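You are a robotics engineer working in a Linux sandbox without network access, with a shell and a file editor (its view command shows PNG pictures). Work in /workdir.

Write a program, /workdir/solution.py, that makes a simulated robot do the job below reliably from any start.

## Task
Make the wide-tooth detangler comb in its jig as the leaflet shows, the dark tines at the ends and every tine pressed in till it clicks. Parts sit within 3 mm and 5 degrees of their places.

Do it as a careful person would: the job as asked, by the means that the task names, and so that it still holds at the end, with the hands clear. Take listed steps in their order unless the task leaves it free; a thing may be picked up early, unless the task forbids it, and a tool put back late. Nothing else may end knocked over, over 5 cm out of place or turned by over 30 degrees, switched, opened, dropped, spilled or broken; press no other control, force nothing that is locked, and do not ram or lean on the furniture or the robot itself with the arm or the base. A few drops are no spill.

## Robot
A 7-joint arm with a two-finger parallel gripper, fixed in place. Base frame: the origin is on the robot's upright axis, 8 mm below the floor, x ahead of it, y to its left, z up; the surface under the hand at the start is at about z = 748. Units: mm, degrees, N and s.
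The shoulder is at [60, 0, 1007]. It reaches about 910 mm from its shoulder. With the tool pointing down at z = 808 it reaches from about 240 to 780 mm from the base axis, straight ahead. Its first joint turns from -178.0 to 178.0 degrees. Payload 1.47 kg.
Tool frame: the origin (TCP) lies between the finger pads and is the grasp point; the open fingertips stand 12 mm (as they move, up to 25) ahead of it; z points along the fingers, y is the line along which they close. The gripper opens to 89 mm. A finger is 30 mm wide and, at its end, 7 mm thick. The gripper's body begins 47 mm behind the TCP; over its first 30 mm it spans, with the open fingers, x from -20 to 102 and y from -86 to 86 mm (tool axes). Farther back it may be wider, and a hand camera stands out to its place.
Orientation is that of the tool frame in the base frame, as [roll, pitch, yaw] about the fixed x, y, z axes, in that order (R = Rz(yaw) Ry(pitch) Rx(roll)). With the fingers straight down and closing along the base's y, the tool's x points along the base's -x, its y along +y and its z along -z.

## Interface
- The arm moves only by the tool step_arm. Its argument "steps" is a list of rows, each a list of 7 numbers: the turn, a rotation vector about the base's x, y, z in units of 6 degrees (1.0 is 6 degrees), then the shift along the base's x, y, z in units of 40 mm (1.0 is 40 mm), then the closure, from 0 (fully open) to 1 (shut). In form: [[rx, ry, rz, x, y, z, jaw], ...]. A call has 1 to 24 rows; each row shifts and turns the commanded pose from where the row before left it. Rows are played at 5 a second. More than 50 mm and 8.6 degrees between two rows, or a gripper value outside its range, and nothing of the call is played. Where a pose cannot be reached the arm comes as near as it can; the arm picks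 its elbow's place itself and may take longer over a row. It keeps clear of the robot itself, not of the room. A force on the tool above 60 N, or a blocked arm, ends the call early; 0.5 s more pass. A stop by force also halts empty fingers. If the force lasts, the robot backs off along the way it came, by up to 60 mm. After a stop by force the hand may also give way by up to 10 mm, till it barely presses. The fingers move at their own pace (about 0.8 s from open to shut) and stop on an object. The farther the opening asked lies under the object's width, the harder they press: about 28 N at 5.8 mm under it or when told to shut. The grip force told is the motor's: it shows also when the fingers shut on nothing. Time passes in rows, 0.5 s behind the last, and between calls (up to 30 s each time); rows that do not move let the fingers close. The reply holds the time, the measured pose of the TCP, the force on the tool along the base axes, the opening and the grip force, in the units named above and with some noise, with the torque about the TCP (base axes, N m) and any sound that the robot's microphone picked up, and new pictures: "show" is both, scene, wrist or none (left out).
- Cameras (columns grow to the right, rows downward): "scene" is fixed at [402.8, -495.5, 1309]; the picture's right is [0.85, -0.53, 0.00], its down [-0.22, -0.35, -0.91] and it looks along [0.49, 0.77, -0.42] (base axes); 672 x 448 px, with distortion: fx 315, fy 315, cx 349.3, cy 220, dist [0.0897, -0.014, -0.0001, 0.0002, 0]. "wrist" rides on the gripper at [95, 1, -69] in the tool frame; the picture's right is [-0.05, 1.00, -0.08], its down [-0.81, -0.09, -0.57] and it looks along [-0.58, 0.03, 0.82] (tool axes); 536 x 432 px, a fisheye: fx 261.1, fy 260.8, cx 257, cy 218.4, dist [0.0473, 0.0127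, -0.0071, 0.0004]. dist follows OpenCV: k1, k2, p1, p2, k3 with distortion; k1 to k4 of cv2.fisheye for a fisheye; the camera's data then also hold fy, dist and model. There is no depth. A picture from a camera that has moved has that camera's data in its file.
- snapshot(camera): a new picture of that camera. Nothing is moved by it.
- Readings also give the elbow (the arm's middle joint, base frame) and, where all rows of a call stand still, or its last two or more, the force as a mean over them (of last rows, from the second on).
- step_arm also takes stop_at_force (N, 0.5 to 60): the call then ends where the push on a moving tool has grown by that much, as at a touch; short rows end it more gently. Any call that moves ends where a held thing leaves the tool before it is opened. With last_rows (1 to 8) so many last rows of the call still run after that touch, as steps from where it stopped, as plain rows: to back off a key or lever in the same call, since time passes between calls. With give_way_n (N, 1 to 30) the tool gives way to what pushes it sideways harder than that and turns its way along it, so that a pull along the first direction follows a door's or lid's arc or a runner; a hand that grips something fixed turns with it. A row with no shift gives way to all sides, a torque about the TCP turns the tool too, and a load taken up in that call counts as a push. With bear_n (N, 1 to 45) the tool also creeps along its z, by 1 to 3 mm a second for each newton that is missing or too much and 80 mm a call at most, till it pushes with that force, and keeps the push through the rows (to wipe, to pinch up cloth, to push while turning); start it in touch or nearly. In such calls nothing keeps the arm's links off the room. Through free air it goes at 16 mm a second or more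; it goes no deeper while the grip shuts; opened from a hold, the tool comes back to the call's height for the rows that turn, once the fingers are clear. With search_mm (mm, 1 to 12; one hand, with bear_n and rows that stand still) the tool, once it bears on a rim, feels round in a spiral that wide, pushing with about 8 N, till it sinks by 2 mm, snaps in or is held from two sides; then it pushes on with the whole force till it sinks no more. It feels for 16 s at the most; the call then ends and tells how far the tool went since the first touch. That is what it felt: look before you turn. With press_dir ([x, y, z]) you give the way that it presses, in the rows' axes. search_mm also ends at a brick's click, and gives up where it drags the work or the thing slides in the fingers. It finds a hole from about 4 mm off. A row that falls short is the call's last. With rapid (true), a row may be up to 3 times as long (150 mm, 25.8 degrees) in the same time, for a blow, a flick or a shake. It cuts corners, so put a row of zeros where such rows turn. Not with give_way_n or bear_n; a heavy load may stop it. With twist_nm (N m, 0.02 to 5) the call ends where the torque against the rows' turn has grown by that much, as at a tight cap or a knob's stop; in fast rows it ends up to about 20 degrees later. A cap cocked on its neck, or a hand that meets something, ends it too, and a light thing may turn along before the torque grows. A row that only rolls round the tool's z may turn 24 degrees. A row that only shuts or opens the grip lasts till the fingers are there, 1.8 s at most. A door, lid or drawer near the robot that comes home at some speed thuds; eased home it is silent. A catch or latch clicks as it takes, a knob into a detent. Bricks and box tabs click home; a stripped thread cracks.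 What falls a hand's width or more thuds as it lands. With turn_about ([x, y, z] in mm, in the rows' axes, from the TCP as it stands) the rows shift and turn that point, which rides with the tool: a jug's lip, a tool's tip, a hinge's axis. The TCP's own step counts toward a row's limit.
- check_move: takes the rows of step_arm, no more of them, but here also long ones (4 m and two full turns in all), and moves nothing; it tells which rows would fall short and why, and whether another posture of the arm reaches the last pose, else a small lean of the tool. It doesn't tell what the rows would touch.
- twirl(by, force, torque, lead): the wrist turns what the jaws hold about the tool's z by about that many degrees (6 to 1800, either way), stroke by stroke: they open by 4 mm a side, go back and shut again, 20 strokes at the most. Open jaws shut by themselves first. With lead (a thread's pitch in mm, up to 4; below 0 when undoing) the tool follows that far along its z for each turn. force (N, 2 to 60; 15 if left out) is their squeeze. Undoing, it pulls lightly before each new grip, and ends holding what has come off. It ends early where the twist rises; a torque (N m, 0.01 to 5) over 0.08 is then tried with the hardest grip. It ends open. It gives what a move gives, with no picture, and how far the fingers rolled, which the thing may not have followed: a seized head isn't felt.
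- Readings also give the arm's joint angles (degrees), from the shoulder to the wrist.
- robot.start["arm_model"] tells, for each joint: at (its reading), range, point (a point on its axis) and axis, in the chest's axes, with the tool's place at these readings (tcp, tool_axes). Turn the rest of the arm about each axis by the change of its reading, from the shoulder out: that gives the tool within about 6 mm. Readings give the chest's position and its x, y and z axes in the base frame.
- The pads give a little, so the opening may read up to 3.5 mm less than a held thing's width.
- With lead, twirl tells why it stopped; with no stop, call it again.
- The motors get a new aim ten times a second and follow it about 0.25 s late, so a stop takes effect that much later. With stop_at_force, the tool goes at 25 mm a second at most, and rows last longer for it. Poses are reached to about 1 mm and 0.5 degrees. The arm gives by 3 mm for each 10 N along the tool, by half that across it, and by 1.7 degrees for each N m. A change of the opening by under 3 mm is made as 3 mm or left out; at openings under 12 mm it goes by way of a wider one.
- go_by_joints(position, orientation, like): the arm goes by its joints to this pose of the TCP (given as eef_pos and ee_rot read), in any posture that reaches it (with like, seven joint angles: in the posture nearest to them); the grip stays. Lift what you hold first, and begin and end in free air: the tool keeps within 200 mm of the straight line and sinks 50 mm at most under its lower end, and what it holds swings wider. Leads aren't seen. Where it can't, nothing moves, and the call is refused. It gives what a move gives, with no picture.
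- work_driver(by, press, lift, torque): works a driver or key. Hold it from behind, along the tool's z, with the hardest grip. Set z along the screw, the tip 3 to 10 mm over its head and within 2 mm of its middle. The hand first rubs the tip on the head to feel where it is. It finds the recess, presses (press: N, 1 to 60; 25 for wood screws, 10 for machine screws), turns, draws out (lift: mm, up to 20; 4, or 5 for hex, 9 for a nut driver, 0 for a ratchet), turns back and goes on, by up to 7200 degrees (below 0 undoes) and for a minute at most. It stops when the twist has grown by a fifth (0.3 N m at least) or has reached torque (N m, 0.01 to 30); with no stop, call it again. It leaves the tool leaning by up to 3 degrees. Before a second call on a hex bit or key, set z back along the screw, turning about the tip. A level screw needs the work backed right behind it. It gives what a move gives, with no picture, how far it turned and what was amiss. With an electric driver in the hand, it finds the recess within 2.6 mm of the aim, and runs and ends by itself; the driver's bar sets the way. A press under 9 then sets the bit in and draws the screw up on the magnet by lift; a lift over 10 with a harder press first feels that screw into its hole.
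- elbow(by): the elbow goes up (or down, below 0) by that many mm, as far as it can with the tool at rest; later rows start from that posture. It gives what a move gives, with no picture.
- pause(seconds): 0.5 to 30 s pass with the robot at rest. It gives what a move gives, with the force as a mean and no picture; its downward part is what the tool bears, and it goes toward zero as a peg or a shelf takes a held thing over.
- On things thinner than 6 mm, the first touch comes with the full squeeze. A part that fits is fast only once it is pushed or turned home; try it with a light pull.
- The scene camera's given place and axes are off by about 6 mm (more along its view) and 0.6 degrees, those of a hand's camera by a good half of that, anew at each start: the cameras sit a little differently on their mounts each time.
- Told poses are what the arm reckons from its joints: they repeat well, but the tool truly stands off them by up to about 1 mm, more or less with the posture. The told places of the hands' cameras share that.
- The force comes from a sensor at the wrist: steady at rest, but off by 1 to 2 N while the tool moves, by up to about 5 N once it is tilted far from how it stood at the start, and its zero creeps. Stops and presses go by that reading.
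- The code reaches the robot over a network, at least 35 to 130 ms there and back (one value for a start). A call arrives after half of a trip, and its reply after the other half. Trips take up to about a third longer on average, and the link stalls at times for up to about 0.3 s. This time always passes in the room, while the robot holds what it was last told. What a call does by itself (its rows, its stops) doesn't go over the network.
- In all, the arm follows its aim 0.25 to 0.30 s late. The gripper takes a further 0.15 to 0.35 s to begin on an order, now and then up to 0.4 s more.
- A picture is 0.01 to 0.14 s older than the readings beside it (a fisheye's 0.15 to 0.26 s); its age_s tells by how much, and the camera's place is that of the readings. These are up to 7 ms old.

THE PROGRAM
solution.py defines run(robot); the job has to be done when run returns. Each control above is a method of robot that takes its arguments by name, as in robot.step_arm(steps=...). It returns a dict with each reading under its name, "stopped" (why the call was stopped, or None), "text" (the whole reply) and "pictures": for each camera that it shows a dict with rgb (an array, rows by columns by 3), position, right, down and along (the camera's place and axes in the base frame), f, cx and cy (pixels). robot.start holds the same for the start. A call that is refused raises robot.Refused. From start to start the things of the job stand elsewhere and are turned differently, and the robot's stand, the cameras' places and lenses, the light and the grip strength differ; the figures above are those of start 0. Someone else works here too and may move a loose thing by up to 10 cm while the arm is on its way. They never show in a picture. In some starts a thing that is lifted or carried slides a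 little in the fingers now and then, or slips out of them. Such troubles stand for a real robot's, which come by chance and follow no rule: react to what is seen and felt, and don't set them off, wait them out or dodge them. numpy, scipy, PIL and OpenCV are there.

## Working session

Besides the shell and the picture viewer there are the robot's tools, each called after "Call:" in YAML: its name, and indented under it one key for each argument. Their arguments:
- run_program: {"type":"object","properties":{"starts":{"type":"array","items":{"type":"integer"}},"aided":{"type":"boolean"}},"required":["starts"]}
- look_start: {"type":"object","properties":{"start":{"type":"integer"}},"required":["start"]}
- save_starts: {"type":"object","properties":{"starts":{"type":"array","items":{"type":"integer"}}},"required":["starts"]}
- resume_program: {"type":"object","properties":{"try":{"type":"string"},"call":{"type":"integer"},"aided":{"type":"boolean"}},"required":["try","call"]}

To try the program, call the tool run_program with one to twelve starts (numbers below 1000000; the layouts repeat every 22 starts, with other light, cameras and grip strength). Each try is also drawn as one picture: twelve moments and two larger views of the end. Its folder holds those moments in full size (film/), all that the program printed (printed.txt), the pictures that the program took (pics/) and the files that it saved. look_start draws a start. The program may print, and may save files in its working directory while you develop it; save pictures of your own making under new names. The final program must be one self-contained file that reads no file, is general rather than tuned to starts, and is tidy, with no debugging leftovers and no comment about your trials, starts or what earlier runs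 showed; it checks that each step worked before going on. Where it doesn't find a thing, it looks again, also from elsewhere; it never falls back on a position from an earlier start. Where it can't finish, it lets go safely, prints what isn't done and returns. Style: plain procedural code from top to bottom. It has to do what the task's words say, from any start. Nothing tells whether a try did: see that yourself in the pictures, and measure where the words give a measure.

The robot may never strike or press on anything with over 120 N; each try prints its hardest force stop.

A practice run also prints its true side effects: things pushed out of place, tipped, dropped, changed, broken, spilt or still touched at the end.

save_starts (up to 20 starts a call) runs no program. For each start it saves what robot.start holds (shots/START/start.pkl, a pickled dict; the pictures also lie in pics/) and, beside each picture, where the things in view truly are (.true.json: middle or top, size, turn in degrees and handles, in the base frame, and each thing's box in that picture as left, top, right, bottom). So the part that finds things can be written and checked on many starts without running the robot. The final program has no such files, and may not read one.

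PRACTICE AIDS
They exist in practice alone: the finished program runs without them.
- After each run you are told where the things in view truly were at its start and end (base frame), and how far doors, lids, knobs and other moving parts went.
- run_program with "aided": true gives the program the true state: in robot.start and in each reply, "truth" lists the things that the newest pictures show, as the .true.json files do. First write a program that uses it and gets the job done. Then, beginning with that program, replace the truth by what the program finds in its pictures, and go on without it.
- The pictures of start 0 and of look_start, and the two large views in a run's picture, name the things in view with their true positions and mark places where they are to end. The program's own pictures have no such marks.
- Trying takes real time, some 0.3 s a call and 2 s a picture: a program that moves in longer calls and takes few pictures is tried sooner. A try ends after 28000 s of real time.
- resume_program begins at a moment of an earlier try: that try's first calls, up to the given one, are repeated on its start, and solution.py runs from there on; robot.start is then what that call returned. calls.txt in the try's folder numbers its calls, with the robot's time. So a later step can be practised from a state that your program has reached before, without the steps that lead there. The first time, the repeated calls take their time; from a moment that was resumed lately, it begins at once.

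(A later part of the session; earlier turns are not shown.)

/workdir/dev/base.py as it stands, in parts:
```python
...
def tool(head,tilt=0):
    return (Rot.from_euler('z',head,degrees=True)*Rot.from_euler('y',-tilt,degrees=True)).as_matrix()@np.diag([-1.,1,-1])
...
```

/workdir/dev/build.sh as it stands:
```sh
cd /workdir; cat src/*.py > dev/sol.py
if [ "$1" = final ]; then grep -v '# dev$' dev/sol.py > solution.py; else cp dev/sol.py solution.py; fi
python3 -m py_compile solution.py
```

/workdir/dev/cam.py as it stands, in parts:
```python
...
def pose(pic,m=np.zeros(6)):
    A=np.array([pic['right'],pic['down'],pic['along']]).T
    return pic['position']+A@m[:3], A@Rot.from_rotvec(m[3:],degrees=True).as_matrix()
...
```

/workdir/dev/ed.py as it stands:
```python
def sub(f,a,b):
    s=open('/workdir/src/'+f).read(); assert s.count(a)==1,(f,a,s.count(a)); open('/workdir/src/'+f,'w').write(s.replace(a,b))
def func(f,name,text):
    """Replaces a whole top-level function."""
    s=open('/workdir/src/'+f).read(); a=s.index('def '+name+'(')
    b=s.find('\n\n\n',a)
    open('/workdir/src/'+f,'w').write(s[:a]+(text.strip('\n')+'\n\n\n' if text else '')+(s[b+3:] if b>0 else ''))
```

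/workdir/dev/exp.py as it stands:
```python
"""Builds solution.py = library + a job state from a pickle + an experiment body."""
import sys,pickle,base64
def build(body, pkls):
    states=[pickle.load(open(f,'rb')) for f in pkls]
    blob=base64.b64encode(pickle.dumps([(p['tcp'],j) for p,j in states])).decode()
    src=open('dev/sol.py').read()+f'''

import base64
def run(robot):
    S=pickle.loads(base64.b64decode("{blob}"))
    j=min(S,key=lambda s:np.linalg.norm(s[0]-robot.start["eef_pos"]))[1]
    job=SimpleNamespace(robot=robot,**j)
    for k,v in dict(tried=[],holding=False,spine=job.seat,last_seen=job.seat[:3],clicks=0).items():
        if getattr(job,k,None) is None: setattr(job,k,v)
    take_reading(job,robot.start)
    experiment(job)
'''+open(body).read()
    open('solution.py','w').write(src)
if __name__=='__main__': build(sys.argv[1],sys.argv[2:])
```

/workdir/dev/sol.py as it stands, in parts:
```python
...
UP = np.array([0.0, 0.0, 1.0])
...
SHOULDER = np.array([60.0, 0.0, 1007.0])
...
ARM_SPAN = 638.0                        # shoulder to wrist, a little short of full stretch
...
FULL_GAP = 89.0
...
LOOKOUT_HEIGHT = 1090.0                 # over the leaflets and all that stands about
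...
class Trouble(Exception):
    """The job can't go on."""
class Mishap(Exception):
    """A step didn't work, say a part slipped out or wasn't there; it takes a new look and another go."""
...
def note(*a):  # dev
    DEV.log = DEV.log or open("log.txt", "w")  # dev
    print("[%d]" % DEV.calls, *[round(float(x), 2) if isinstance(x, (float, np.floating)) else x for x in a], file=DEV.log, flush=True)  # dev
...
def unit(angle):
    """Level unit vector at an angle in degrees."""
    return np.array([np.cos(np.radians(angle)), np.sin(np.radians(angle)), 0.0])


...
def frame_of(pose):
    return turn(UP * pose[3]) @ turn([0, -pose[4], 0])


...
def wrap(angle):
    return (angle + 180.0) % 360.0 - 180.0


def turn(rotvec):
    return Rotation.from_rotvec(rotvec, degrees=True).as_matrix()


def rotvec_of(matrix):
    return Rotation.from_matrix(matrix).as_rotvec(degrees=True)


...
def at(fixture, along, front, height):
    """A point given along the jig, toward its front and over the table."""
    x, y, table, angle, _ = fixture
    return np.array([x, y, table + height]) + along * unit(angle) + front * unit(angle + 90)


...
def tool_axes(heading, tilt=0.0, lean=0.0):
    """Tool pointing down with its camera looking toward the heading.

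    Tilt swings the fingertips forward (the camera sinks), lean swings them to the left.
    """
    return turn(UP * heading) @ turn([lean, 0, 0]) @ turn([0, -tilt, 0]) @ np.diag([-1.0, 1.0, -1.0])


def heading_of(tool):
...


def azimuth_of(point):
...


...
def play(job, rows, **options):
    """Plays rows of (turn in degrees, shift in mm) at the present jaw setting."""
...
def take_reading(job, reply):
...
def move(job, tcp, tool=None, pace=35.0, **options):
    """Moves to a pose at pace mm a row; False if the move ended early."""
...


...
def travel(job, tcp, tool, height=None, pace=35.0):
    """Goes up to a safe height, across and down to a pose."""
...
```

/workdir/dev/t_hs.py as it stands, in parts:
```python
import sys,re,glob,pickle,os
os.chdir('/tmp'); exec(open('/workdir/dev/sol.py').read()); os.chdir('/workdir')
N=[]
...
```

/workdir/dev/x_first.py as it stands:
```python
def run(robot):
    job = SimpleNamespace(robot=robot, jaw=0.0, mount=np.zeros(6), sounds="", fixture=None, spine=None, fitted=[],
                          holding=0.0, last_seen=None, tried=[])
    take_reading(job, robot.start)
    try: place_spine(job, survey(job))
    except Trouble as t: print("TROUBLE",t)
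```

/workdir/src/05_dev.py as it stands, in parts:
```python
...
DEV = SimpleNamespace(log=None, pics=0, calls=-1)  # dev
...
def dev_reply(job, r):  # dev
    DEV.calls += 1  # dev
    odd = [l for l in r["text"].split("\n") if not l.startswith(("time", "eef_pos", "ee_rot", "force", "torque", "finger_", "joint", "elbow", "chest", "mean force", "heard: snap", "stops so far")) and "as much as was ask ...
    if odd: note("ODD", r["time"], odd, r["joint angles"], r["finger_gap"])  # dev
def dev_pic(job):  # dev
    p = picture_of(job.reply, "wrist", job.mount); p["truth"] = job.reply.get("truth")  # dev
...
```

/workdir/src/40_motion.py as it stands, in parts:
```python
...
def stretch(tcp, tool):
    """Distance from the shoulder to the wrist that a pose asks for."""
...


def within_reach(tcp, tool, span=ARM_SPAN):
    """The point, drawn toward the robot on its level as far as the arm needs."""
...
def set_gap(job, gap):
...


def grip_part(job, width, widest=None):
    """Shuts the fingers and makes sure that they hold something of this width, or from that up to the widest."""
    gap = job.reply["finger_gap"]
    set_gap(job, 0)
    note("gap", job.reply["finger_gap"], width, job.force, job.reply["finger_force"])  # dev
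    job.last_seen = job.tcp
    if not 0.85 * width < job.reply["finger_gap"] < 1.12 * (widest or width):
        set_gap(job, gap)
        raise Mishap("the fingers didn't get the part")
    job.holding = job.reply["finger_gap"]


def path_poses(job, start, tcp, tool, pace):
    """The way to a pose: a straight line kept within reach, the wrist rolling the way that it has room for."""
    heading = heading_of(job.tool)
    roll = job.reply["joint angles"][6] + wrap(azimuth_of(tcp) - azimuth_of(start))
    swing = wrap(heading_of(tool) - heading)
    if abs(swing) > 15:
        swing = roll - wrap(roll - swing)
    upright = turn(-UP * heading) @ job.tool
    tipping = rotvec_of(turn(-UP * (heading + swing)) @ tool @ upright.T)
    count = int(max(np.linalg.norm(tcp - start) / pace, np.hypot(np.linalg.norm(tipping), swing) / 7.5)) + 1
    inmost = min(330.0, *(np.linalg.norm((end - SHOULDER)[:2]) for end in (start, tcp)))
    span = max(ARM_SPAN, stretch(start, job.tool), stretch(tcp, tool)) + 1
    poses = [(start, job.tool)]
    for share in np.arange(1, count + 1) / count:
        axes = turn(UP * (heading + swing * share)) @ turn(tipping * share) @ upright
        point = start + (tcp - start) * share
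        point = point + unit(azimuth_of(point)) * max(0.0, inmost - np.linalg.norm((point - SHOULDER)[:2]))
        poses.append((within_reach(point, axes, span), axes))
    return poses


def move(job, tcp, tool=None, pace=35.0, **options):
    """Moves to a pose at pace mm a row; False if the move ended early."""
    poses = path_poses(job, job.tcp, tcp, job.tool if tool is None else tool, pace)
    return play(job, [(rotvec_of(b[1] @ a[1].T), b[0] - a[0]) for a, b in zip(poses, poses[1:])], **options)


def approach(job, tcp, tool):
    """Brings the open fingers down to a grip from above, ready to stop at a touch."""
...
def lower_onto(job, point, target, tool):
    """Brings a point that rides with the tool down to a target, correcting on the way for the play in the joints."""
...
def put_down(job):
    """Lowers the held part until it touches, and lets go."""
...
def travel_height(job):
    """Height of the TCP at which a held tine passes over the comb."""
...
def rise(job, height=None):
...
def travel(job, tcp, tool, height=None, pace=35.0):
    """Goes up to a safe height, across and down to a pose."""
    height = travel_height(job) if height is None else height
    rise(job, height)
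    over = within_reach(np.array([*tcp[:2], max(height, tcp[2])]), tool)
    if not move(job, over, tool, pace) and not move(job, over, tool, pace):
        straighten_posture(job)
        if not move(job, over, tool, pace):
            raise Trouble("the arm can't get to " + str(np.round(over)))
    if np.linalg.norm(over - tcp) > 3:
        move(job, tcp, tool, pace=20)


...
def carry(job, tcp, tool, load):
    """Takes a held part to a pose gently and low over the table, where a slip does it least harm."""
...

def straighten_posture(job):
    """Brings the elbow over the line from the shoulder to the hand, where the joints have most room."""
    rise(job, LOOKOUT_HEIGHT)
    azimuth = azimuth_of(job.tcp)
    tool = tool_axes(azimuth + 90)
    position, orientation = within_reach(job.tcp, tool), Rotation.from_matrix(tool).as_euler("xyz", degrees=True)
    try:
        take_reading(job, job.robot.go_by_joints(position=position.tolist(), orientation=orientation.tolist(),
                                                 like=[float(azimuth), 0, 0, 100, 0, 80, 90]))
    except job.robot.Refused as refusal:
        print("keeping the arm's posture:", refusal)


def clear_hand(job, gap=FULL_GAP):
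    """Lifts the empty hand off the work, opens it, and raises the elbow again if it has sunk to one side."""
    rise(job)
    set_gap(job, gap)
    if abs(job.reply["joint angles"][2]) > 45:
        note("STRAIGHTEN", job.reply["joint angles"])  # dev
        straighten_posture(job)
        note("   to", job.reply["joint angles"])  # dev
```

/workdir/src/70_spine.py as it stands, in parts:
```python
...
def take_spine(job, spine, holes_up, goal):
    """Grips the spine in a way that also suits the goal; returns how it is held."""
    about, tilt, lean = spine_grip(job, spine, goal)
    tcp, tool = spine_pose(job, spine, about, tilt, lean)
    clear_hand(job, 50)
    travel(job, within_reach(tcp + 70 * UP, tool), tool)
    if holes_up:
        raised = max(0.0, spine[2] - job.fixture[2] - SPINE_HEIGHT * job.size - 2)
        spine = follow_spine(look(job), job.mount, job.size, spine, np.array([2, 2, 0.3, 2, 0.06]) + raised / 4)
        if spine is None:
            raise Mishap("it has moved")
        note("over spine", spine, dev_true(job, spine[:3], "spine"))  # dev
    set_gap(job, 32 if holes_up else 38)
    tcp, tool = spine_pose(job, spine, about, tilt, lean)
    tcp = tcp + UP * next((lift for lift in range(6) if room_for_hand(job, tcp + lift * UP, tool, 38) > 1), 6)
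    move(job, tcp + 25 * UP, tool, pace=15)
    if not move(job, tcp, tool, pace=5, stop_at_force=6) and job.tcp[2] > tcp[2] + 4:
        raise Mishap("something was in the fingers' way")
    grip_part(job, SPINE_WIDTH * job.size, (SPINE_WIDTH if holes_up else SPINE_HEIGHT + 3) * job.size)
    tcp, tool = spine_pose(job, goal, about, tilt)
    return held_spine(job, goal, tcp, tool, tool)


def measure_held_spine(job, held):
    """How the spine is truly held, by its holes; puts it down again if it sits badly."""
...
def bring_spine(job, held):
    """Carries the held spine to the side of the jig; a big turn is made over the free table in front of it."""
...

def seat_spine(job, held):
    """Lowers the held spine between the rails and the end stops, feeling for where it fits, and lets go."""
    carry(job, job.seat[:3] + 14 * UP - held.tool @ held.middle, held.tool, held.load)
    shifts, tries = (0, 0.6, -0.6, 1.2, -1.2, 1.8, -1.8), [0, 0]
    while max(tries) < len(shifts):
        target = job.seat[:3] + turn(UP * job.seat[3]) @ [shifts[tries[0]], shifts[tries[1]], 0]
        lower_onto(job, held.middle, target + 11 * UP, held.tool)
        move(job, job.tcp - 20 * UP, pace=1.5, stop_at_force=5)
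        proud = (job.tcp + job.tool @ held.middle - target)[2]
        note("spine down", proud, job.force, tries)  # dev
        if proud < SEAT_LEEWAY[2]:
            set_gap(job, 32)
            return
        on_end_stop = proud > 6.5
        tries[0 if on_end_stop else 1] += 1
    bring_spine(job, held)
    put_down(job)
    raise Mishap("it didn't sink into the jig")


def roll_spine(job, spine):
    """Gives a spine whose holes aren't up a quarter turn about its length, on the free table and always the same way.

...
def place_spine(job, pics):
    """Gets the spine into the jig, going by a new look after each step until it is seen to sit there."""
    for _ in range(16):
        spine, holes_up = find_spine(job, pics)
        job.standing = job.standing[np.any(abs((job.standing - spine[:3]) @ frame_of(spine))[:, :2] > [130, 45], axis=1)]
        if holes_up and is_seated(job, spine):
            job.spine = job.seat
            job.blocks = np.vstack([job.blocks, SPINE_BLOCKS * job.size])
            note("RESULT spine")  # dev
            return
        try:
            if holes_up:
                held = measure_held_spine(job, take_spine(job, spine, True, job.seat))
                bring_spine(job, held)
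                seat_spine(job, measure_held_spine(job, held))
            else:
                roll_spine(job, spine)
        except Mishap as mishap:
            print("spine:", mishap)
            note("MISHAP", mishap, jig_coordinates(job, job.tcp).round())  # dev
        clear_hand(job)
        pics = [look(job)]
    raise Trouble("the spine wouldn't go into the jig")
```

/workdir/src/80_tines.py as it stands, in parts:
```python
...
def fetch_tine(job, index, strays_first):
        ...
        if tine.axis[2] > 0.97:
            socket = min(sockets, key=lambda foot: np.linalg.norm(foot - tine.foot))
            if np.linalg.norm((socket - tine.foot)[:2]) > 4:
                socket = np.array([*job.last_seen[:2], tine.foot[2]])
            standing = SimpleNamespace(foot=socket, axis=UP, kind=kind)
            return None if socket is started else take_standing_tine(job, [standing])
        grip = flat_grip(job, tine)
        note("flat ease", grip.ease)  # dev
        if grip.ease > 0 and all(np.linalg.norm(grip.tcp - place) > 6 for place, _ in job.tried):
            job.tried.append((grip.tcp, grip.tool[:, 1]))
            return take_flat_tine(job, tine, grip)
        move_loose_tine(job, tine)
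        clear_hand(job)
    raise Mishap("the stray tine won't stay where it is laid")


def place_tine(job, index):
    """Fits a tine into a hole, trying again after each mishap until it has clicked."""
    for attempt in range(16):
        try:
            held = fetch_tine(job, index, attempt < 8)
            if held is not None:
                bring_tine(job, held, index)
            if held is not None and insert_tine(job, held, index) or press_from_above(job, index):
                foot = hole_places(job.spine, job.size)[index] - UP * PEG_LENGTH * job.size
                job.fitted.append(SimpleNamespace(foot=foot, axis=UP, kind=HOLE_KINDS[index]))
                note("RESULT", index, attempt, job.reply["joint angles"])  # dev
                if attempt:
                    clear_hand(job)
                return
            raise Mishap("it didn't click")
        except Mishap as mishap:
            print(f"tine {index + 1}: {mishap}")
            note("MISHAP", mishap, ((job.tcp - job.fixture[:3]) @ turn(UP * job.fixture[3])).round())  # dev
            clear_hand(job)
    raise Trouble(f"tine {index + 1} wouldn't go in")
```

```bash
cd /workdir && grep -E "ODD|STRAIGHTEN|   to|RESULT|flat ease|ground" runs/026_start20/log.txt | grep -v "flat ease 1" | cut -c1-300 | sed -n 1,70p; tail -3 runs/026_start20/printed.txt
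```

```text
[174] RESULT spine
[213] RESULT 0 0 [39.1, 43.9, -23.3, 87.3, 20.2, 53.3, 106.2]
[228] ODD 283.6 ['stopped in row 4: the held thing left the tool; the commanded pose is now the measured one'] [51.3, 43.0, -29.8, 88.1, 3.5, 63.9, 120.9] 0.0
[240] flat ease -247.95
[271] STRAIGHTEN [-27.0, 75.4, 73.0, 62.4, -19.9, 99.5, -107.8]
[273]    to [23.0, 10.6, -1.6, 83.6, 0.2, 85.7, 89.8]
[300] ground 0.02
[305] ODD 402.9 ['out of reach, approached as far as the arm can: row 14 (row 14: joint 7 at its end (1 is at the shoulder); short by 1.0 mm and 7.0 degrees)'] [-8.0, 89.1, 98.2, 64.8, -91.0, 120.8, -175.3] 8.3
[306] ODD 408.5 ['stopped in row 24: the held thing left the tool; the commanded pose is now the measured one'] [-48.0, 95.6, 93.3, 113.5, -98.2, 74.2, 12.4] 0.0
[308] STRAIGHTEN [-46.8, 90.2, 100.6, 112.0, -90.6, 78.8, 12.3]
[310]    to [25.7, 22.9, -2.7, 66.7, 1.0, 90.6, 89.4]
[319] flat ease -27.25
[1271] RESULT 1 8 [31.8, 40.7, -14.6, 90.2, 12.2, 50.6, 108.9]
[2541] RESULT 2 8 [15.6, 38.9, 3.8, 92.2, -2.7, 49.0, 116.8]
[3805] RESULT 3 8 [13.2, 37.6, 5.4, 94.4, -4.4, 48.2, 117.0]
[3853] STRAIGHTEN [-17.9, 26.4, 47.7, 107.7, -23.1, 55.8, -99.6]
[3855]    to [27.3, 13.2, -3.5, 80.5, 0.8, 86.4, 89.5]
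[4009] STRAIGHTEN [-17.0, 26.4, 46.9, 106.9, -22.9, 56.7, -100.1]
[4011]    to [25.1, 13.3, -0.9, 80.3, 0.2, 86.4, 90.0]
[4280] STRAIGHTEN [-20.1, 29.5, 49.3, 104.5, -26.1, 58.1, -100.4]
[4282]    to [23.7, 15.5, -1.6, 77.2, 0.2, 87.3, 89.9]
[5086] RESULT 4 8 [12.8, 36.9, 4.3, 95.3, -3.3, 48.1, 114.9]
[5300] STRAIGHTEN [-8.7, 37.3, 46.0, 86.5, -28.8, 76.2, -5.8]
[5302]    to [27.0, 20.8, -4.1, 70.0, 1.5, 89.4, 89.2]
[5710] STRAIGHTEN [-25.6, 33.9, 57.0, 103.8, -32.6, 60.5, -96.2]
[5712]    to [25.9, 15.6, -4.4, 77.0, 1.2, 87.3, 89.3]
[5824] STRAIGHTEN [-24.2, 31.2, 55.9, 106.0, -29.7, 58.9, -96.3]
[5826]    to [24.8, 13.8, -1.0, 79.5, 0.2, 86.7, 89.9]
[5893] ground 0.47
[5898] ODD 8143.2 ['out of reach, approached as far as the arm can: row 2 (row 2: the arm is stretched; short by 3.0 mm and 6.0 degrees)'] [31.1, 79.2, -15.9, 22.0, 173.9, -86.3, -72.4] 8.3
[5899] ODD 8144.0 ['out of reach, approached as far as the arm can: row 1 (row 1: the arm is stretched; short by 3.0 mm and 5.0 degrees)'] [31.3, 78.3, -15.6, 23.7, 173.7, -85.7, -71.3] 8.3
[5900] ODD 8145.5 ['out of reach, approached as far as the arm can: row 4 (row 4: joint 6 at its end (1 is at the shoulder); short by 18.0 mm and 1.0 degrees)'] [29.3, 73.2, -3.8, 22.8, 162.3, -90.8, -70.5] 8.3
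[5901] ODD 8146.3 ['out of reach, approached as far as the arm can: row 1 (row 1: the arm is stretched; short by 17.0 mm and 5.0 degrees)'] [29.2, 73.5, -4.0, 22.8, 162.6, -90.8, -69.9] 8.3
[5905] ODD 8155.2 ['out of reach, approached as far as the arm can: row 3 (row 3: joint 6 at its end (1 is at the shoulder); short by 18.0 mm and 1.0 degrees)'] [26.0, 69.3, 13.9, 27.2, 146.3, -92.3, -65.4] 16.6
tine 6: the stray tine won't stay where it is laid
keeping the arm's posture: it found no way there; nothing moved
not done: the arm can't get to [586. 180. 806.]; the spine is in the jig, and 3 of 8 tines remain to be fitted
```

```bash
cd /workdir && grep -hE "ODD|STRAIGHTEN" runs/026_start{17,18,19,21,1,12,8}/log.txt | cut -c1-260 | head -40
```

```text
[123] ODD 187.0 ['stopped in row 1: the force on the tool passed its limit at 60 N (the readings are from after the stop); the commanded pose is now the measured one'] [59.6, 39.4, -36.8, 89.0, 26.2, 59.8, 104.5] 8.7
[48] STRAIGHTEN [64.1, 43.8, -62.8, 93.5, 41.7, 68.8, 88.4]
[332] ODD 425.5 ['stopped in row 9: the held thing left the tool; the commanded pose is now the measured one'] [43.9, 30.6, -23.3, 103.1, -5.5, 57.7, 122.7] 0.0
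[429] ODD 559.5 ['out of reach, approached as far as the arm can: row 7 (row 7: joint 6 at its end (1 is at the shoulder); short by 2.0 mm and 3.0 degrees)'] [6.6, 75.2, 58.9, 21.4, 126.3, -91.4, -57.0] 22.0
[430] ODD 560.4 ['out of reach, approached as far as the arm can: row 1 (row 1: joint 6 at its end (1 is at the shoulder); short by 3.0 mm and 2.0 degrees)'] [5.5, 74.4, 60.2, 24.6, 124.8, -91.0, -55.3] 22.0
[431] ODD 561.3 ['out of reach, approached as far as the arm can: row 1 (row 1: joint 6 at its end (1 is at the shoulder); short by 5.0 mm and 0.0 degrees)'] [1.6, 74.0, 72.5, 30.9, 114.4, -93.0, -50.7] 22.0
[452] ODD 586.1 ['stopped in row 1: the force on the tool passed its limit at 60 N (the readings are from after the stop); the commanded pose is now the measured one'] [21.3, 26.7, -7.9, 102.7, 5.1, 50.1, 107.7] 0.0
[116] ODD 167.5 ['stopped in row 11: the held thing left the tool; the commanded pose is now the measured one'] [21.3, 37.6, 19.5, 92.0, -28.9, 63.6, 134.1] 0.0
[220] ODD 318.8 ['stopped in row 18: the held thing left the tool; the commanded pose is now the measured one'] [35.1, 25.1, -14.1, 112.5, 18.2, 37.0, -47.8] 0.0
[296] STRAIGHTEN [66.4, 59.4, -80.0, 90.5, 58.9, 81.3, 77.9]
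[50] STRAIGHTEN [74.0, 36.2, -71.3, 108.4, 38.7, 64.4, 175.2]
[52] STRAIGHTEN [82.2, 23.5, -76.0, 120.6, 27.7, 57.5, -5.2]
[320] ODD 365.2 ['stopped in row 1: the force on the tool passed its limit at 60 N (the readings are from after the stop); the commanded pose is now the measured one'] [-36.6, 39.5, -31.0, 88.5, 23.1, 57.8, 91.6] 0.0
```

```bash
cd /workdir && sh dev/build.sh && ls runs/026_start20/p27*.pkl runs/026_start20/p28*.pkl | head; cat > dev/x_elb.py <<'EOF'
def experiment(job):
    J=lambda s:note(s,job.reply['time'],job.reply['joint angles'],job.reply['elbow'],job.tcp,heading_of(job.tool))
    def up():
        take_reading(job,job.robot.elbow(by=300)); J('   elbow'); note(job.reply['text'].split('\n')[-3:])
    J('start')
    p=at(job.fixture,50,70,130); h=azimuth_of(p)+90
    travel(job,p,tool_axes(h)); J('upright'); up()
    play(job,[(job.tool[:,2]*-7.5,np.zeros(3))]*24); J('roll 7.5 x24'); up()
    play(job,[(job.tool[:,2]*20,np.zeros(3))]*9); J('roll 20 x9'); up()
    play(job,[(UP*12,np.zeros(3))]*15); J('roll 12 x15'); up()
    for tilt in (-20,-40,-52):
        move(job,p,tool_axes(h+180,tilt)); J('tilt %d'%tilt)
    up()
    move(job,p,tool_axes(h+180)); J('back'); up()
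    for hh in (h+120,h+60,h):
        move(job,p,tool_axes(hh)); J('heading'); up()
        move(job,p,tool_axes(hh,-52)); J('tilt -52')
        move(job,p,tool_axes(hh)); J('back')
EOF
python3 dev/exp.py dev/x_elb.py runs/026_start20/p282.pkl
```

```text
runs/026_start20/p2703.pkl
runs/026_start20/p2705.pkl
runs/026_start20/p2708.pkl
runs/026_start20/p2710.pkl
runs/026_start20/p2740.pkl
runs/026_start20/p2742.pkl
runs/026_start20/p2745.pkl
runs/026_start20/p2747.pkl
runs/026_start20/p275.pkl
runs/026_start20/p277.pkl
```

Call:
resume_program:
  try: "026_start20"
  call: 282
  aided: true

```text
start 20: the program ran to its end; ended at 417 s after 27 calls; force stops 0; side effects: none; picture: runs/028_start20/film.png
truly, at the start (base frame, mm): comb spine middle [429.0, 318.0, 741.0], turned -65.0 degrees; end tine middle [715.0, 337.0, 767.0], turned -96.0 degrees; comb tine middle [594.0, 351.0, 765.0], turned -96.0 degrees; comb tine middle [590.0, -51.0, 765.0], turned -96.0 degrees; comb tine middle [674.0, 342.0, 765.0], turned -96.0 degrees; comb tine middle [549.0, -47.0, 765.0], turned -96.0 degrees; comb tine middle [630.0, -56.0, 765.0], turned -96.0 degrees; comb tine middle [670.0, -60.0, 765.0], turned -96.0 degrees; end tine middle [634.0, 346.0, 767.0], turned -96.0 degrees; stirring rod middle [24.0, 459.0, 920.0], turned -67.0 degrees; dial middle [49.0, 343.0, 888.0], turned to 0.0 degrees (shut 0.0, open 355.0); utensil pot middle [16.0, 479.0, 879.0], turned -67.0 degrees; kitchen timer middle [49.0, 343.0, 857.0], turned -102.0 degrees; lab beaker middle [-72.0, 398.0, 887.0], turned -164.0 degrees; china bowl middle [-140.0, 579.0, 861.0], turned -96.0 degrees
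truly, at the end (base frame, mm): comb spine middle [632.0, 145.0, 749.0], turned -96.0 degrees; end tine middle [715.0, 337.0, 767.0], turned -96.0 degrees; comb tine middle [601.0, 309.0, 740.0], turned 40.0 degrees; comb tine middle [590.0, -51.0, 765.0], turned -96.0 degrees; comb tine middle [674.0, 342.0, 765.0], turned -96.0 degrees; comb tine middle [549.0, -47.0, 765.0], turned -96.0 degrees; comb tine middle [630.0, -56.0, 765.0], turned -96.0 degrees; comb tine middle [670.0, -60.0, 765.0], turned -96.0 degrees; end tine middle [642.0, 234.0, 779.0], turned -7.0 degrees; comb leaflet middle [846.0, 91.0, 855.0], turned -98.0 degrees; jojoba roller bottle middle [534.0, -133.0, 764.0], turned -109.0 degrees; lavender roller bottle middle [655.0, -171.0, 764.0], turned -151.0 degrees; rosemary roller bottle middle [504.0, -225.0, 764.0], turned -123.0 degrees
truly, parts that move: dial turns from 0 (shut) to 355 (open) degrees: 0 at the start, 0 to 0 on the way, 0 at the end
```

```bash
cd /workdir && cut -c1-230 runs/028_start20/log.txt
```

```text
[0] start 367.7 [14.0, 30.0, 14.1, 87.2, -10.2, 71.2, -17.2] [241.9, 58.1, 1234.9] [585.5 232.2 898.7] -132.21
[2] upright 372.5 [24.4, 21.4, -3.0, 107.4, 1.6, 51.3, 88.6] [202.9, 61.9, 1261.0] [568.4 202.9 860.3] -248.0
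[3] ODD 373.4 ['out of reach, approached as far as the arm can: row 1'] [24.4, 21.3, -3.0, 107.5, 1.6, 51.2, 88.5] 88.9
[3]    elbow 373.4 [24.4, 21.3, -3.0, 107.5, 1.6, 51.2, 88.5] [202.9, 61.9, 1261.0] [568.2 202.9 860. ] -247.9
[3] ['out of reach, approached as far as the arm can: row 1', 'chest position: [0.1, -0.0, 1007.0]', 'chest axes: [[1.0, 0.0, 0.0], [0.0, 1.0, 0.0], [0.0, 0.0, 1.0]]']
[4] roll 7.5 x24 378.8 [-0.2, 23.1, 24.2, 107.4, -11.5, 51.7, -82.5] [219.0, 21.1, 1258.1] [568.3 202.5 859.6] -68.1
[5] ODD 379.6 ['out of reach, approached as far as the arm can: row 1'] [-0.1, 23.1, 24.2, 107.4, -11.5, 51.7, -82.3] 88.9
[5]    elbow 379.6 [-0.1, 23.1, 24.2, 107.4, -11.5, 51.7, -82.3] [219.0, 21.1, 1258.1] [568.3 202.6 859.7] -68.2
[5] ['out of reach, approached as far as the arm can: row 1', 'chest position: [0.1, -0.0, 1007.0]', 'chest axes: [[1.0, 0.0, 0.0], [0.0, 1.0, 0.0], [0.0, 0.0, 1.0]]']
[6] roll 20 x9 382.0 [24.8, 21.1, -3.4, 107.8, 1.8, 50.8, 88.9] [201.1, 62.0, 1261.0] [567.7 202.9 860.2] -248.4
[7] ODD 382.9 ['out of reach, approached as far as the arm can: row 1'] [24.7, 21.1, -3.4, 107.8, 1.8, 50.8, 88.6] 88.9
[7]    elbow 382.9 [24.7, 21.1, -3.4, 107.8, 1.8, 50.8, 88.6] [202.1, 62.0, 1260.9] [567.7 202.7 860. ] -248.2
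[7] ['out of reach, approached as far as the arm can: row 1', 'chest position: [0.1, -0.0, 1007.0]', 'chest axes: [[1.0, 0.0, 0.0], [0.0, 1.0, 0.0], [0.0, 0.0, 1.0]]']
[8] roll 12 x15 386.5 [0.5, 23.3, 23.8, 107.0, -11.9, 52.2, -82.4] [220.1, 22.0, 1257.2] [568.2 203.  859.4] -67.7
[9] ODD 387.4 ['out of reach, approached as far as the arm can: row 1'] [0.5, 23.3, 23.8, 107.0, -11.9, 52.3, -82.2] 88.9
[9]    elbow 387.4 [0.5, 23.3, 23.8, 107.0, -11.9, 52.3, -82.2] [219.7, 23.0, 1256.8] [568.5 202.8 859.6] -67.9
[9] ['out of reach, approached as far as the arm can: row 1', 'chest position: [0.1, -0.0, 1007.0]', 'chest axes: [[1.0, 0.0, 0.0], [0.0, 1.0, 0.0], [0.0, 0.0, 1.0]]']
[10] tilt -20 388.6 [-12.3, 26.3, 30.8, 106.2, 8.7, 53.2, -100.8] [232.1, -10.1, 1250.0] [567.7 203.6 860.8] -68.57
[11] tilt -40 389.8 [-22.7, 34.4, 36.3, 102.0, 22.7, 60.1, -115.3] [256.9, -49.0, 1224.9] [568.7 202.6 859.5] -68.03
[12] tilt -52 390.9 [-27.2, 40.6, 38.7, 98.9, 28.3, 65.6, -120.7] [271.9, -72.2, 1203.0] [568.1 202.5 860. ] -68.06
[13] ODD 392.2 ['out of reach, approached as far as the arm can: row 1'] [-1.8, 34.4, 6.7, 97.0, 46.7, 75.2, -131.3] 88.9
[13]    elbow 392.2 [-1.8, 34.4, 6.7, 97.0, 46.7, 75.2, -131.3] [269.0, -0.9, 1219.0] [568.6 202.6 859.8] -68.06
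[13] ['out of reach, approached as far as the arm can: row 1', 'chest position: [0.1, -0.0, 1007.0]', 'chest axes: [[1.0, 0.0, 0.0], [0.0, 1.0, 0.0], [0.0, 0.0, 1.0]]']
[14] back 394.4 [25.5, 21.4, -4.3, 107.4, 2.4, 51.4, -91.3] [202.1, 64.0, 1261.1] [567.9 202.8 859.8] -68.7
[15] ODD 395.3 ['out of reach, approached as far as the arm can: row 1'] [25.5, 21.5, -4.3, 107.4, 2.5, 51.4, -91.3] 88.9
[15]    elbow 395.3 [25.5, 21.5, -4.3, 107.4, 2.5, 51.4, -91.3] [202.0, 63.1, 1260.9] [568.1 202.3 859.7] -68.7
[15] ['out of reach, approached as far as the arm can: row 1', 'chest position: [0.1, -0.0, 1007.0]', 'chest axes: [[1.0, 0.0, 0.0], [0.0, 1.0, 0.0], [0.0, 0.0, 1.0]]']
[16] heading 397.5 [35.1, 22.2, -14.7, 107.0, 6.9, 51.8, -34.5] [197.0, 80.1, 1259.0] [568.6 203.6 860.1] -128.3
[17] ODD 398.4 ['out of reach, approached as far as the arm can: row 1'] [35.0, 22.2, -14.6, 107.0, 6.8, 51.8, -34.6] 88.9
[17]    elbow 398.4 [35.0, 22.2, -14.6, 107.0, 6.8, 51.8, -34.6] [197.0, 80.1, 1259.0] [568.5 203.5 859.8] -128.2
[17] ['out of reach, approached as far as the arm can: row 1', 'chest position: [0.1, -0.0, 1007.0]', 'chest axes: [[1.0, 0.0, 0.0], [0.0, 1.0, 0.0], [0.0, 0.0, 1.0]]']
[18] tilt -52 400.4 [8.3, 12.7, 8.8, 130.7, 108.6, 26.7, -135.4] [172.1, 25.1, 1282.1] [568.9 202.3 859.9] -128.52
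[19] back 402.5 [30.4, 21.9, -9.7, 106.9, 5.1, 51.9, -33.5] [199.9, 71.9, 1259.1] [568.1 203.5 859.9] -128.3
[20] heading 404.7 [37.9, 22.3, -18.0, 107.3, 8.6, 52.0, 24.1] [194.0, 83.9, 1259.1] [567.5 202.3 859.7] -188.2
[21] ODD 405.6 ['out of reach, approached as far as the arm can: row 1'] [37.8, 22.5, -17.9, 107.1, 8.7, 52.0, 23.9] 88.9
[21]    elbow 405.6 [37.8, 22.5, -17.9, 107.1, 8.7, 52.0, 23.9] [194.9, 84.0, 1259.2] [568.1 202.5 859.5] -188.1
[21] ['out of reach, approached as far as the arm can: row 1', 'chest position: [0.1, -0.0, 1007.0]', 'chest axes: [[1.0, 0.0, 0.0], [0.0, 1.0, 0.0], [0.0, 0.0, 1.0]]']
[22] tilt -52 407.7 [99.8, 52.6, -82.6, 137.3, -50.8, -18.0, 106.0] [71.1, 241.9, 1180.0] [567.1 203.6 860.7] -188.18
[23] back 409.8 [35.4, 22.0, -15.1, 107.5, 7.1, 51.2, 25.1] [196.0, 80.0, 1260.0] [568.9 202.3 859.7] -188.3
[24] heading 412.0 [43.0, 23.2, -23.6, 107.0, 11.6, 52.3, 82.1] [191.0, 93.9, 1257.1] [568.3 203.8 860.1] -248.1
[25] ODD 412.9 ['out of reach, approached as far as the arm can: row 1'] [42.9, 23.2, -23.6, 107.0, 11.6, 52.2, 82.1] 88.9
[25]    elbow 412.9 [42.9, 23.2, -23.6, 107.0, 11.6, 52.2, 82.1] [191.3, 92.9, 1257.0] [568.4 203.3 860. ] -248.2
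[25] ['out of reach, approached as far as the arm can: row 1', 'chest position: [0.1, -0.0, 1007.0]', 'chest axes: [[1.0, 0.0, 0.0], [0.0, 1.0, 0.0], [0.0, 0.0, 1.0]]']
[26] tilt -52 414.9 [71.5, 41.4, -39.8, 98.6, -27.5, 65.7, 119.9] [163.2, 201.9, 1200.0] [568.7 202.2 860. ] -248.42
[27] back 417.0 [43.3, 23.0, -23.9, 107.4, 11.8, 51.6, 81.9] [190.1, 93.1, 1258.1] [568.6 203.2 859.8] -248.2
```

```bash
cd /workdir && cat > /tmp/e1.py <<'EOF'
import sys; sys.path.insert(0,'/workdir/dev')
from ed import *
func('40_motion.py','path_poses','''
def path_poses(job, start, tcp, tool, pace):
    """The way to a pose: a straight line kept within reach, the wrist rolling the way that it has room for.

    A hand that is or will be tilted far swings round upright, which keeps the wrist from flipping over.
    """
    heading, roll = heading_of(job.tool), job.reply["joint angles"][6]
    swing = wrap(heading_of(tool) - heading)
    if abs(swing) > 15:
        roll += wrap(azimuth_of(start) - heading - 180 - roll) + wrap(azimuth_of(tcp) - azimuth_of(start))
        swing = roll - wrap(roll - swing)
    first, last = (rotvec_of(turn(-UP * heading_of(axes)) @ axes @ tool_axes(0).T) for axes in (job.tool, tool))
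    knots = np.array([[*first, 0], [0, 0, 0, 0], [0, 0, 0, swing], [*last, swing]])
    if abs(swing) < 35 or np.linalg.norm([first, last], axis=1).max() < 30:
        knots = knots[::3]
    turned = np.r_[0, np.cumsum(np.linalg.norm(np.diff(knots, axis=0), axis=1) + 1e-6)]
    count = int(max(np.linalg.norm(tcp - start) / pace, turned[-1] / 7.5)) + 1
    inmost = min(330.0, *(np.linalg.norm((end - SHOULDER)[:2]) for end in (start, tcp)))
    span = max(ARM_SPAN, stretch(start, job.tool), stretch(tcp, tool)) + 1
    poses = [(start, job.tool)]
    for share in np.arange(1, count + 1) / count:
        *tipping, swung = (np.interp(share * turned[-1], turned, column) for column in knots.T)
        axes = turn(UP * (heading + swung)) @ turn(tipping) @ tool_axes(0)
        point = start + (tcp - start) * share
        point = point + unit(azimuth_of(point)) * max(0.0, inmost - np.linalg.norm((point - SHOULDER)[:2]))
        poses.append((within_reach(point, axes, span), axes))
    return poses
''')
func('40_motion.py','travel','''
def raise_elbow(job):
    """Raises the elbow if it has sunk to one side of an upright hand, as it does when the hand swings round."""
    if abs(job.reply["joint angles"][2]) > 40 and job.tool[2, 2] < -0.9:
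        take_reading(job, job.robot.elbow(by=300))


def travel(job, tcp, tool, height=None, pace=35.0):
    """Goes up to a safe height, across and down to a pose."""
    height = travel_height(job) if height is None else height
    rise(job, height)
    over = within_reach(np.array([*tcp[:2], max(height, tcp[2])]), tool)
    for remedy in (raise_elbow, straighten_posture, None):
        if move(job, over, tool, pace):
            break
        if remedy is None:
            raise Trouble(f"the arm can't get to {np.round(over)}")
        remedy(job)
    raise_elbow(job)
    if np.linalg.norm(over - tcp) > 3:
        move(job, tcp, tool, pace=20)
''')
func('40_motion.py','straighten_posture','''
def straighten_posture(job):
    """Gives the arm the posture in which its joints have most room, high up and as near as a flipped wrist needs."""
    note("STRAIGHTEN", job.reply["joint angles"])  # dev
    rise(job, LOOKOUT_HEIGHT)
    azimuth = azimuth_of(job.tcp)
    position = np.array([*(SHOULDER + 380 * unit(azimuth))[:2], LOOKOUT_HEIGHT])
    move(job, position)
    orientation = Rotation.from_matrix(tool_axes(azimuth + 90)).as_euler("xyz", degrees=True)
    try:
        take_reading(job, job.robot.go_by_joints(position=position.tolist(), orientation=orientation.tolist(),
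                                                 like=[float(azimuth), 0, 0, 100, 0, 80, 90]))
    except job.robot.Refused as refusal:
        print("keeping the arm's posture:", refusal)
    note("   to", job.reply["joint angles"])  # dev
''')
func('40_motion.py','clear_hand','''
def clear_hand(job, gap=FULL_GAP):
    """Lifts the empty hand off the work and opens it."""
    rise(job)
    set_gap(job, gap)
''')
sub('40_motion.py','''    job.holding = job.reply["finger_gap"]
''','''    job.holding, job.failed_grips = job.reply["finger_gap"], []
''')
import re,glob
for f in glob.glob('/workdir/src/*.py'):
    s=open(f).read(); s=s.replace('job.tried','job.failed_grips').replace('last_seen=None, tried=[]','last_seen=None, failed_grips=[]'); open(f,'w').write(s)
func('70_spine.py','seat_spine','''
def seat_spine(job, held):
    """Lowers the held spine between the rails and the end stops, rubbing it round till it sinks there, and lets go."""
    for radius, leeway in ((2.2, 2.4), (2.2, 2.8), (3.4, 3.2)):
        bring_spine(job, held)
        held = measure_held_spine(job, held)
        carry(job, job.seat[:3] + 14 * UP - held.tool @ held.middle, held.tool, held.load)
        lower_onto(job, held.middle, job.seat[:3] + 11 * UP, held.tool)
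        move(job, job.tcp - 20 * UP, pace=1.5, stop_at_force=4)
        note("spine down", (job.tcp + job.tool @ held.middle - job.seat[:3]) @ frame_of(job.seat), job.force)  # dev
        if (job.tcp + job.tool @ held.middle)[2] > job.seat[2] + leeway:
            circles = [radius * min(1, k / 3, (23 - k) / 3) * unit(36 * k) for k in range(24)]
            play(job, [(np.zeros(3), shift) for shift in np.diff(circles, axis=0)], bear_n=4)
            note("spine rubbed", (job.tcp + job.tool @ held.middle - job.seat[:3]) @ frame_of(job.seat), job.force)  # dev
        if (job.tcp + job.tool @ held.middle)[2] <= job.seat[2] + leeway:
            set_gap(job, 32)
            return
        move(job, job.tcp + 8 * UP, pace=2.5)
    bring_spine(job, held)
    put_down(job)
    raise Mishap("it didn't sink into the jig")
''')
sub('70_spine.py','''                held = measure_held_spine(job, take_spine(job, spine, True, job.seat))
                bring_spine(job, held)
                seat_spine(job, measure_held_spine(job, held))
''','''                seat_spine(job, measure_held_spine(job, take_spine(job, spine, True, job.seat)))
''')
sub('80_tines.py','''                if attempt:
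                    clear_hand(job)
                return''','''                return''')
sub('80_tines.py','for attempt in range(16):','for attempt in range(12):')
sub('80_tines.py','attempt < 8)','attempt < 6)')
sub('05_dev.py','''    DEV.calls += 1  # dev
''','''    DEV.calls += 1  # dev
    DEV.jl = getattr(DEV, "jl", None) or open("joints.txt", "w")  # dev
    print(DEV.calls, r["time"], r["joint angles"], job.tcp, round(heading_of(job.tool)), round(np.degrees(np.arccos(min(1, -job.tool[2, 2])))), r["finger_gap"], job.force, file=DEV.jl, flush=True)  # dev
''')
sub('05_dev.py','''and "as much as was asked" not in l]''','''and "as much as was asked" not in l and not l.endswith("arm can: row 1")]''')
EOF
python3 /tmp/e1.py && sed -i 's/tried=\[\]/failed_grips=[]/' dev/exp.py && sh dev/build.sh && cat dev/x_first.py; grep -n "straighten_posture" src/*.py; for n in $(seq 0 21); do python3 -c "
import pickle
s=pickle.load(open('shots/$n/start.pkl','rb')); print($n,s['eef_pos'],s['joint angles'])"; done
```

```text
def run(robot):
    job = SimpleNamespace(robot=robot, jaw=0.0, mount=np.zeros(6), sounds="", fixture=None, spine=None, fitted=[],
                          holding=0.0, last_seen=None, tried=[])
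    take_reading(job, robot.start)
    try: place_spine(job, survey(job))
    except Trouble as t: print("TROUBLE",t)
src/40_motion.py:189:    for remedy in (raise_elbow, straighten_posture, None):
src/40_motion.py:246:def straighten_posture(job):
src/60_survey.py:8:        straighten_posture(job)
0 [419.0, 331.1, 1014.3] [40.9, 2.1, 1.8, 106.7, -0.1, 71.2, -137.3]
1 [456.2, -79.6, 1037.8] [-97.8, -47.2, 61.3, 117.3, 40.0, 90.1, 133.4]
2 [220.9, 347.3, 1044.0] [62.6, -18.8, 2.2, 123.2, 0.7, 75.5, -115.6]
3 [-1.4, -462.7, 1001.4] [-97.4, -1.8, -0.1, 113.2, 0.0, 68.5, 82.5]
4 [463.1, 3.8, 998.7] [87.1, 60.8, -116.7, 121.5, 51.6, 94.5, 137.0]
5 [429.3, 318.1, 1038.6] [38.7, 1.5, 2.1, 103.4, 0.0, 75.0, -139.1]
6 [147.3, 407.1, 979.9] [77.3, -10.5, 0.5, 126.1, 0.1, 64.4, -102.2]
7 [414.2, 337.0, 1041.3] [42.3, 1.8, 1.3, 102.6, -0.1, 75.6, -136.4]
8 [448.6, -291.1, 997.1] [-44.8, 1.9, 8.0, 109.7, -0.3, 68.3, 143.5]
9 [458.4, 59.3, 991.0] [90.7, -43.8, -64.6, 124.4, -39.1, 80.7, -138.4]
10 [423.2, 325.7, 1015.6] [39.6, 2.0, 2.4, 106.6, -0.1, 71.4, -138.0]
11 [419.9, -202.8, 1083.5] [-43.6, -13.0, 12.4, 111.2, 2.8, 81.6, 148.1]
12 [368.8, 386.6, 1077.2] [50.6, 3.1, 0.8, 95.2, 0.0, 81.6, -128.5]
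13 [294.7, -241.9, 977.3] [-45.9, -26.4, 0.0, 140.5, 0.0, 66.0, 134.1]
14 [212.8, 398.7, 1024.5] [68.6, -9.9, 0.4, 118.1, 0.1, 71.7, -111.0]
15 [419.7, 139.8, 999.1] [71.2, -24.6, -43.2, 128.6, -17.6, 70.7, -143.3]
16 [396.6, 238.3, 1077.2] [46.5, -13.1, -9.8, 112.4, -2.2, 80.5, -142.6]
17 [449.8, 112.0, 1028.8] [96.0, -39.7, -61.0, 119.3, -34.2, 83.7, -134.0]
18 [311.3, 317.7, 1060.4] [50.3, -14.4, 1.2, 116.7, 0.3, 77.8, -128.6]
19 [492.0, -154.6, 978.1] [-21.2, -2.4, 1.5, 117.9, 0.1, 64.5, 160.3]
20 [212.3, 459.9, 1075.1] [71.2, 1.1, 0.4, 97.9, 0.0, 81.0, -108.4]
21 [385.1, 256.7, 1085.3] [41.5, -12.4, -2.8, 110.6, -0.7, 81.8, -141.2]
```

```bash
cd /workdir && cat > dev/x_chaos.py <<'EOF'


# practice only: lets go of held tines at random moments, to exercise the recovery
_run = run
class Chaos:
    def __init__(self, robot):
        self.robot = robot; self.rng = np.random.default_rng(int(abs(robot.start["pictures"]["scene"]["rgb"].astype(int).sum())) + SEED)
        self.gap = 89; self.left = DROPS; self.held = False
    def __getattr__(self, k): return getattr(self.robot, k)
    def step_arm(self, steps, **kw):
        moving = np.abs(np.array(steps)[:, :6]).max() > 0.06
        if self.held and self.left and moving and steps[0][6] == 1 and LO < self.gap < HI and not kw and self.rng.random() < RATE * (len(steps) + 1):
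            k = self.rng.integers(len(steps)); self.left -= 1
            j = 1 - (self.gap + 4) / 89
            steps = [s[:6] + [j if i >= k else 1.0] for i, s in enumerate(steps)][:k + 5]
            self.robot.step_arm(steps=steps); self.robot.step_arm(steps=[[0] * 6 + [j]] * 2); DEV.calls += 2
            r = dict(self.robot.step_arm(steps=[[0] * 6 + [j]])); r["text"] += "\nCHAOS the held thing left the tool"
            self.held = False
            return r
        r = self.robot.step_arm(steps=steps, **kw)
        self.gap = r["finger_gap"]; self.held = steps[-1][6] == 1 and self.gap > 4
        return r
def run(robot):
    _run(Chaos(robot))
EOF
cat > dev/chaos.sh <<'EOF'
# usage: chaos.sh SEED DROPS RATE LO HI
cd /workdir; sh dev/build.sh; (cat dev/sol.py; echo "SEED,DROPS,RATE,LO,HI=$1,$2,$3,$4,$5"; cat dev/x_chaos.py) > solution.py; python3 -m py_compile solution.py
EOF
sh dev/chaos.sh 0 4 0.012 4 13; cat dev/mis.py
```

```text
"""Log lines from each mishap to the next result."""
import sys,re
for f in sys.argv[1:]:
    print('==',f); on=False; cur=[]
    for l in open(f'runs/{f}/log.txt'):
        l=re.sub(r'\s+',' ',l).replace("array(","").replace("'true', ","")
        if 'MISHAP' in l or 'stray?' in l: on=True
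        if '] press' in l:
            v=[list(map(float,x.split())) for x in re.findall(r'\[([^\]]*)\]',l)[1:3]]; cur.append(v+['snap' in l]); continue
        if '] eased' in l:
            t=[c for c in cur if c[1][2]>1.8] or cur
            l='   press z %.1f..%.1f F %.0f xy %s %s'%(t[0][0][2],t[-1][0][2],max(c[1][2] for c in t),t[-1][0][:2],'SNAP' if cur[-1][2] else ''); cur=[]
        if (on and not re.search('carry|holes|foot edge|left the tool',l)) or ('ODD' in l and 'left the tool' not in l): print(l[:175])
        if 'RESULT' in l: on=False
```

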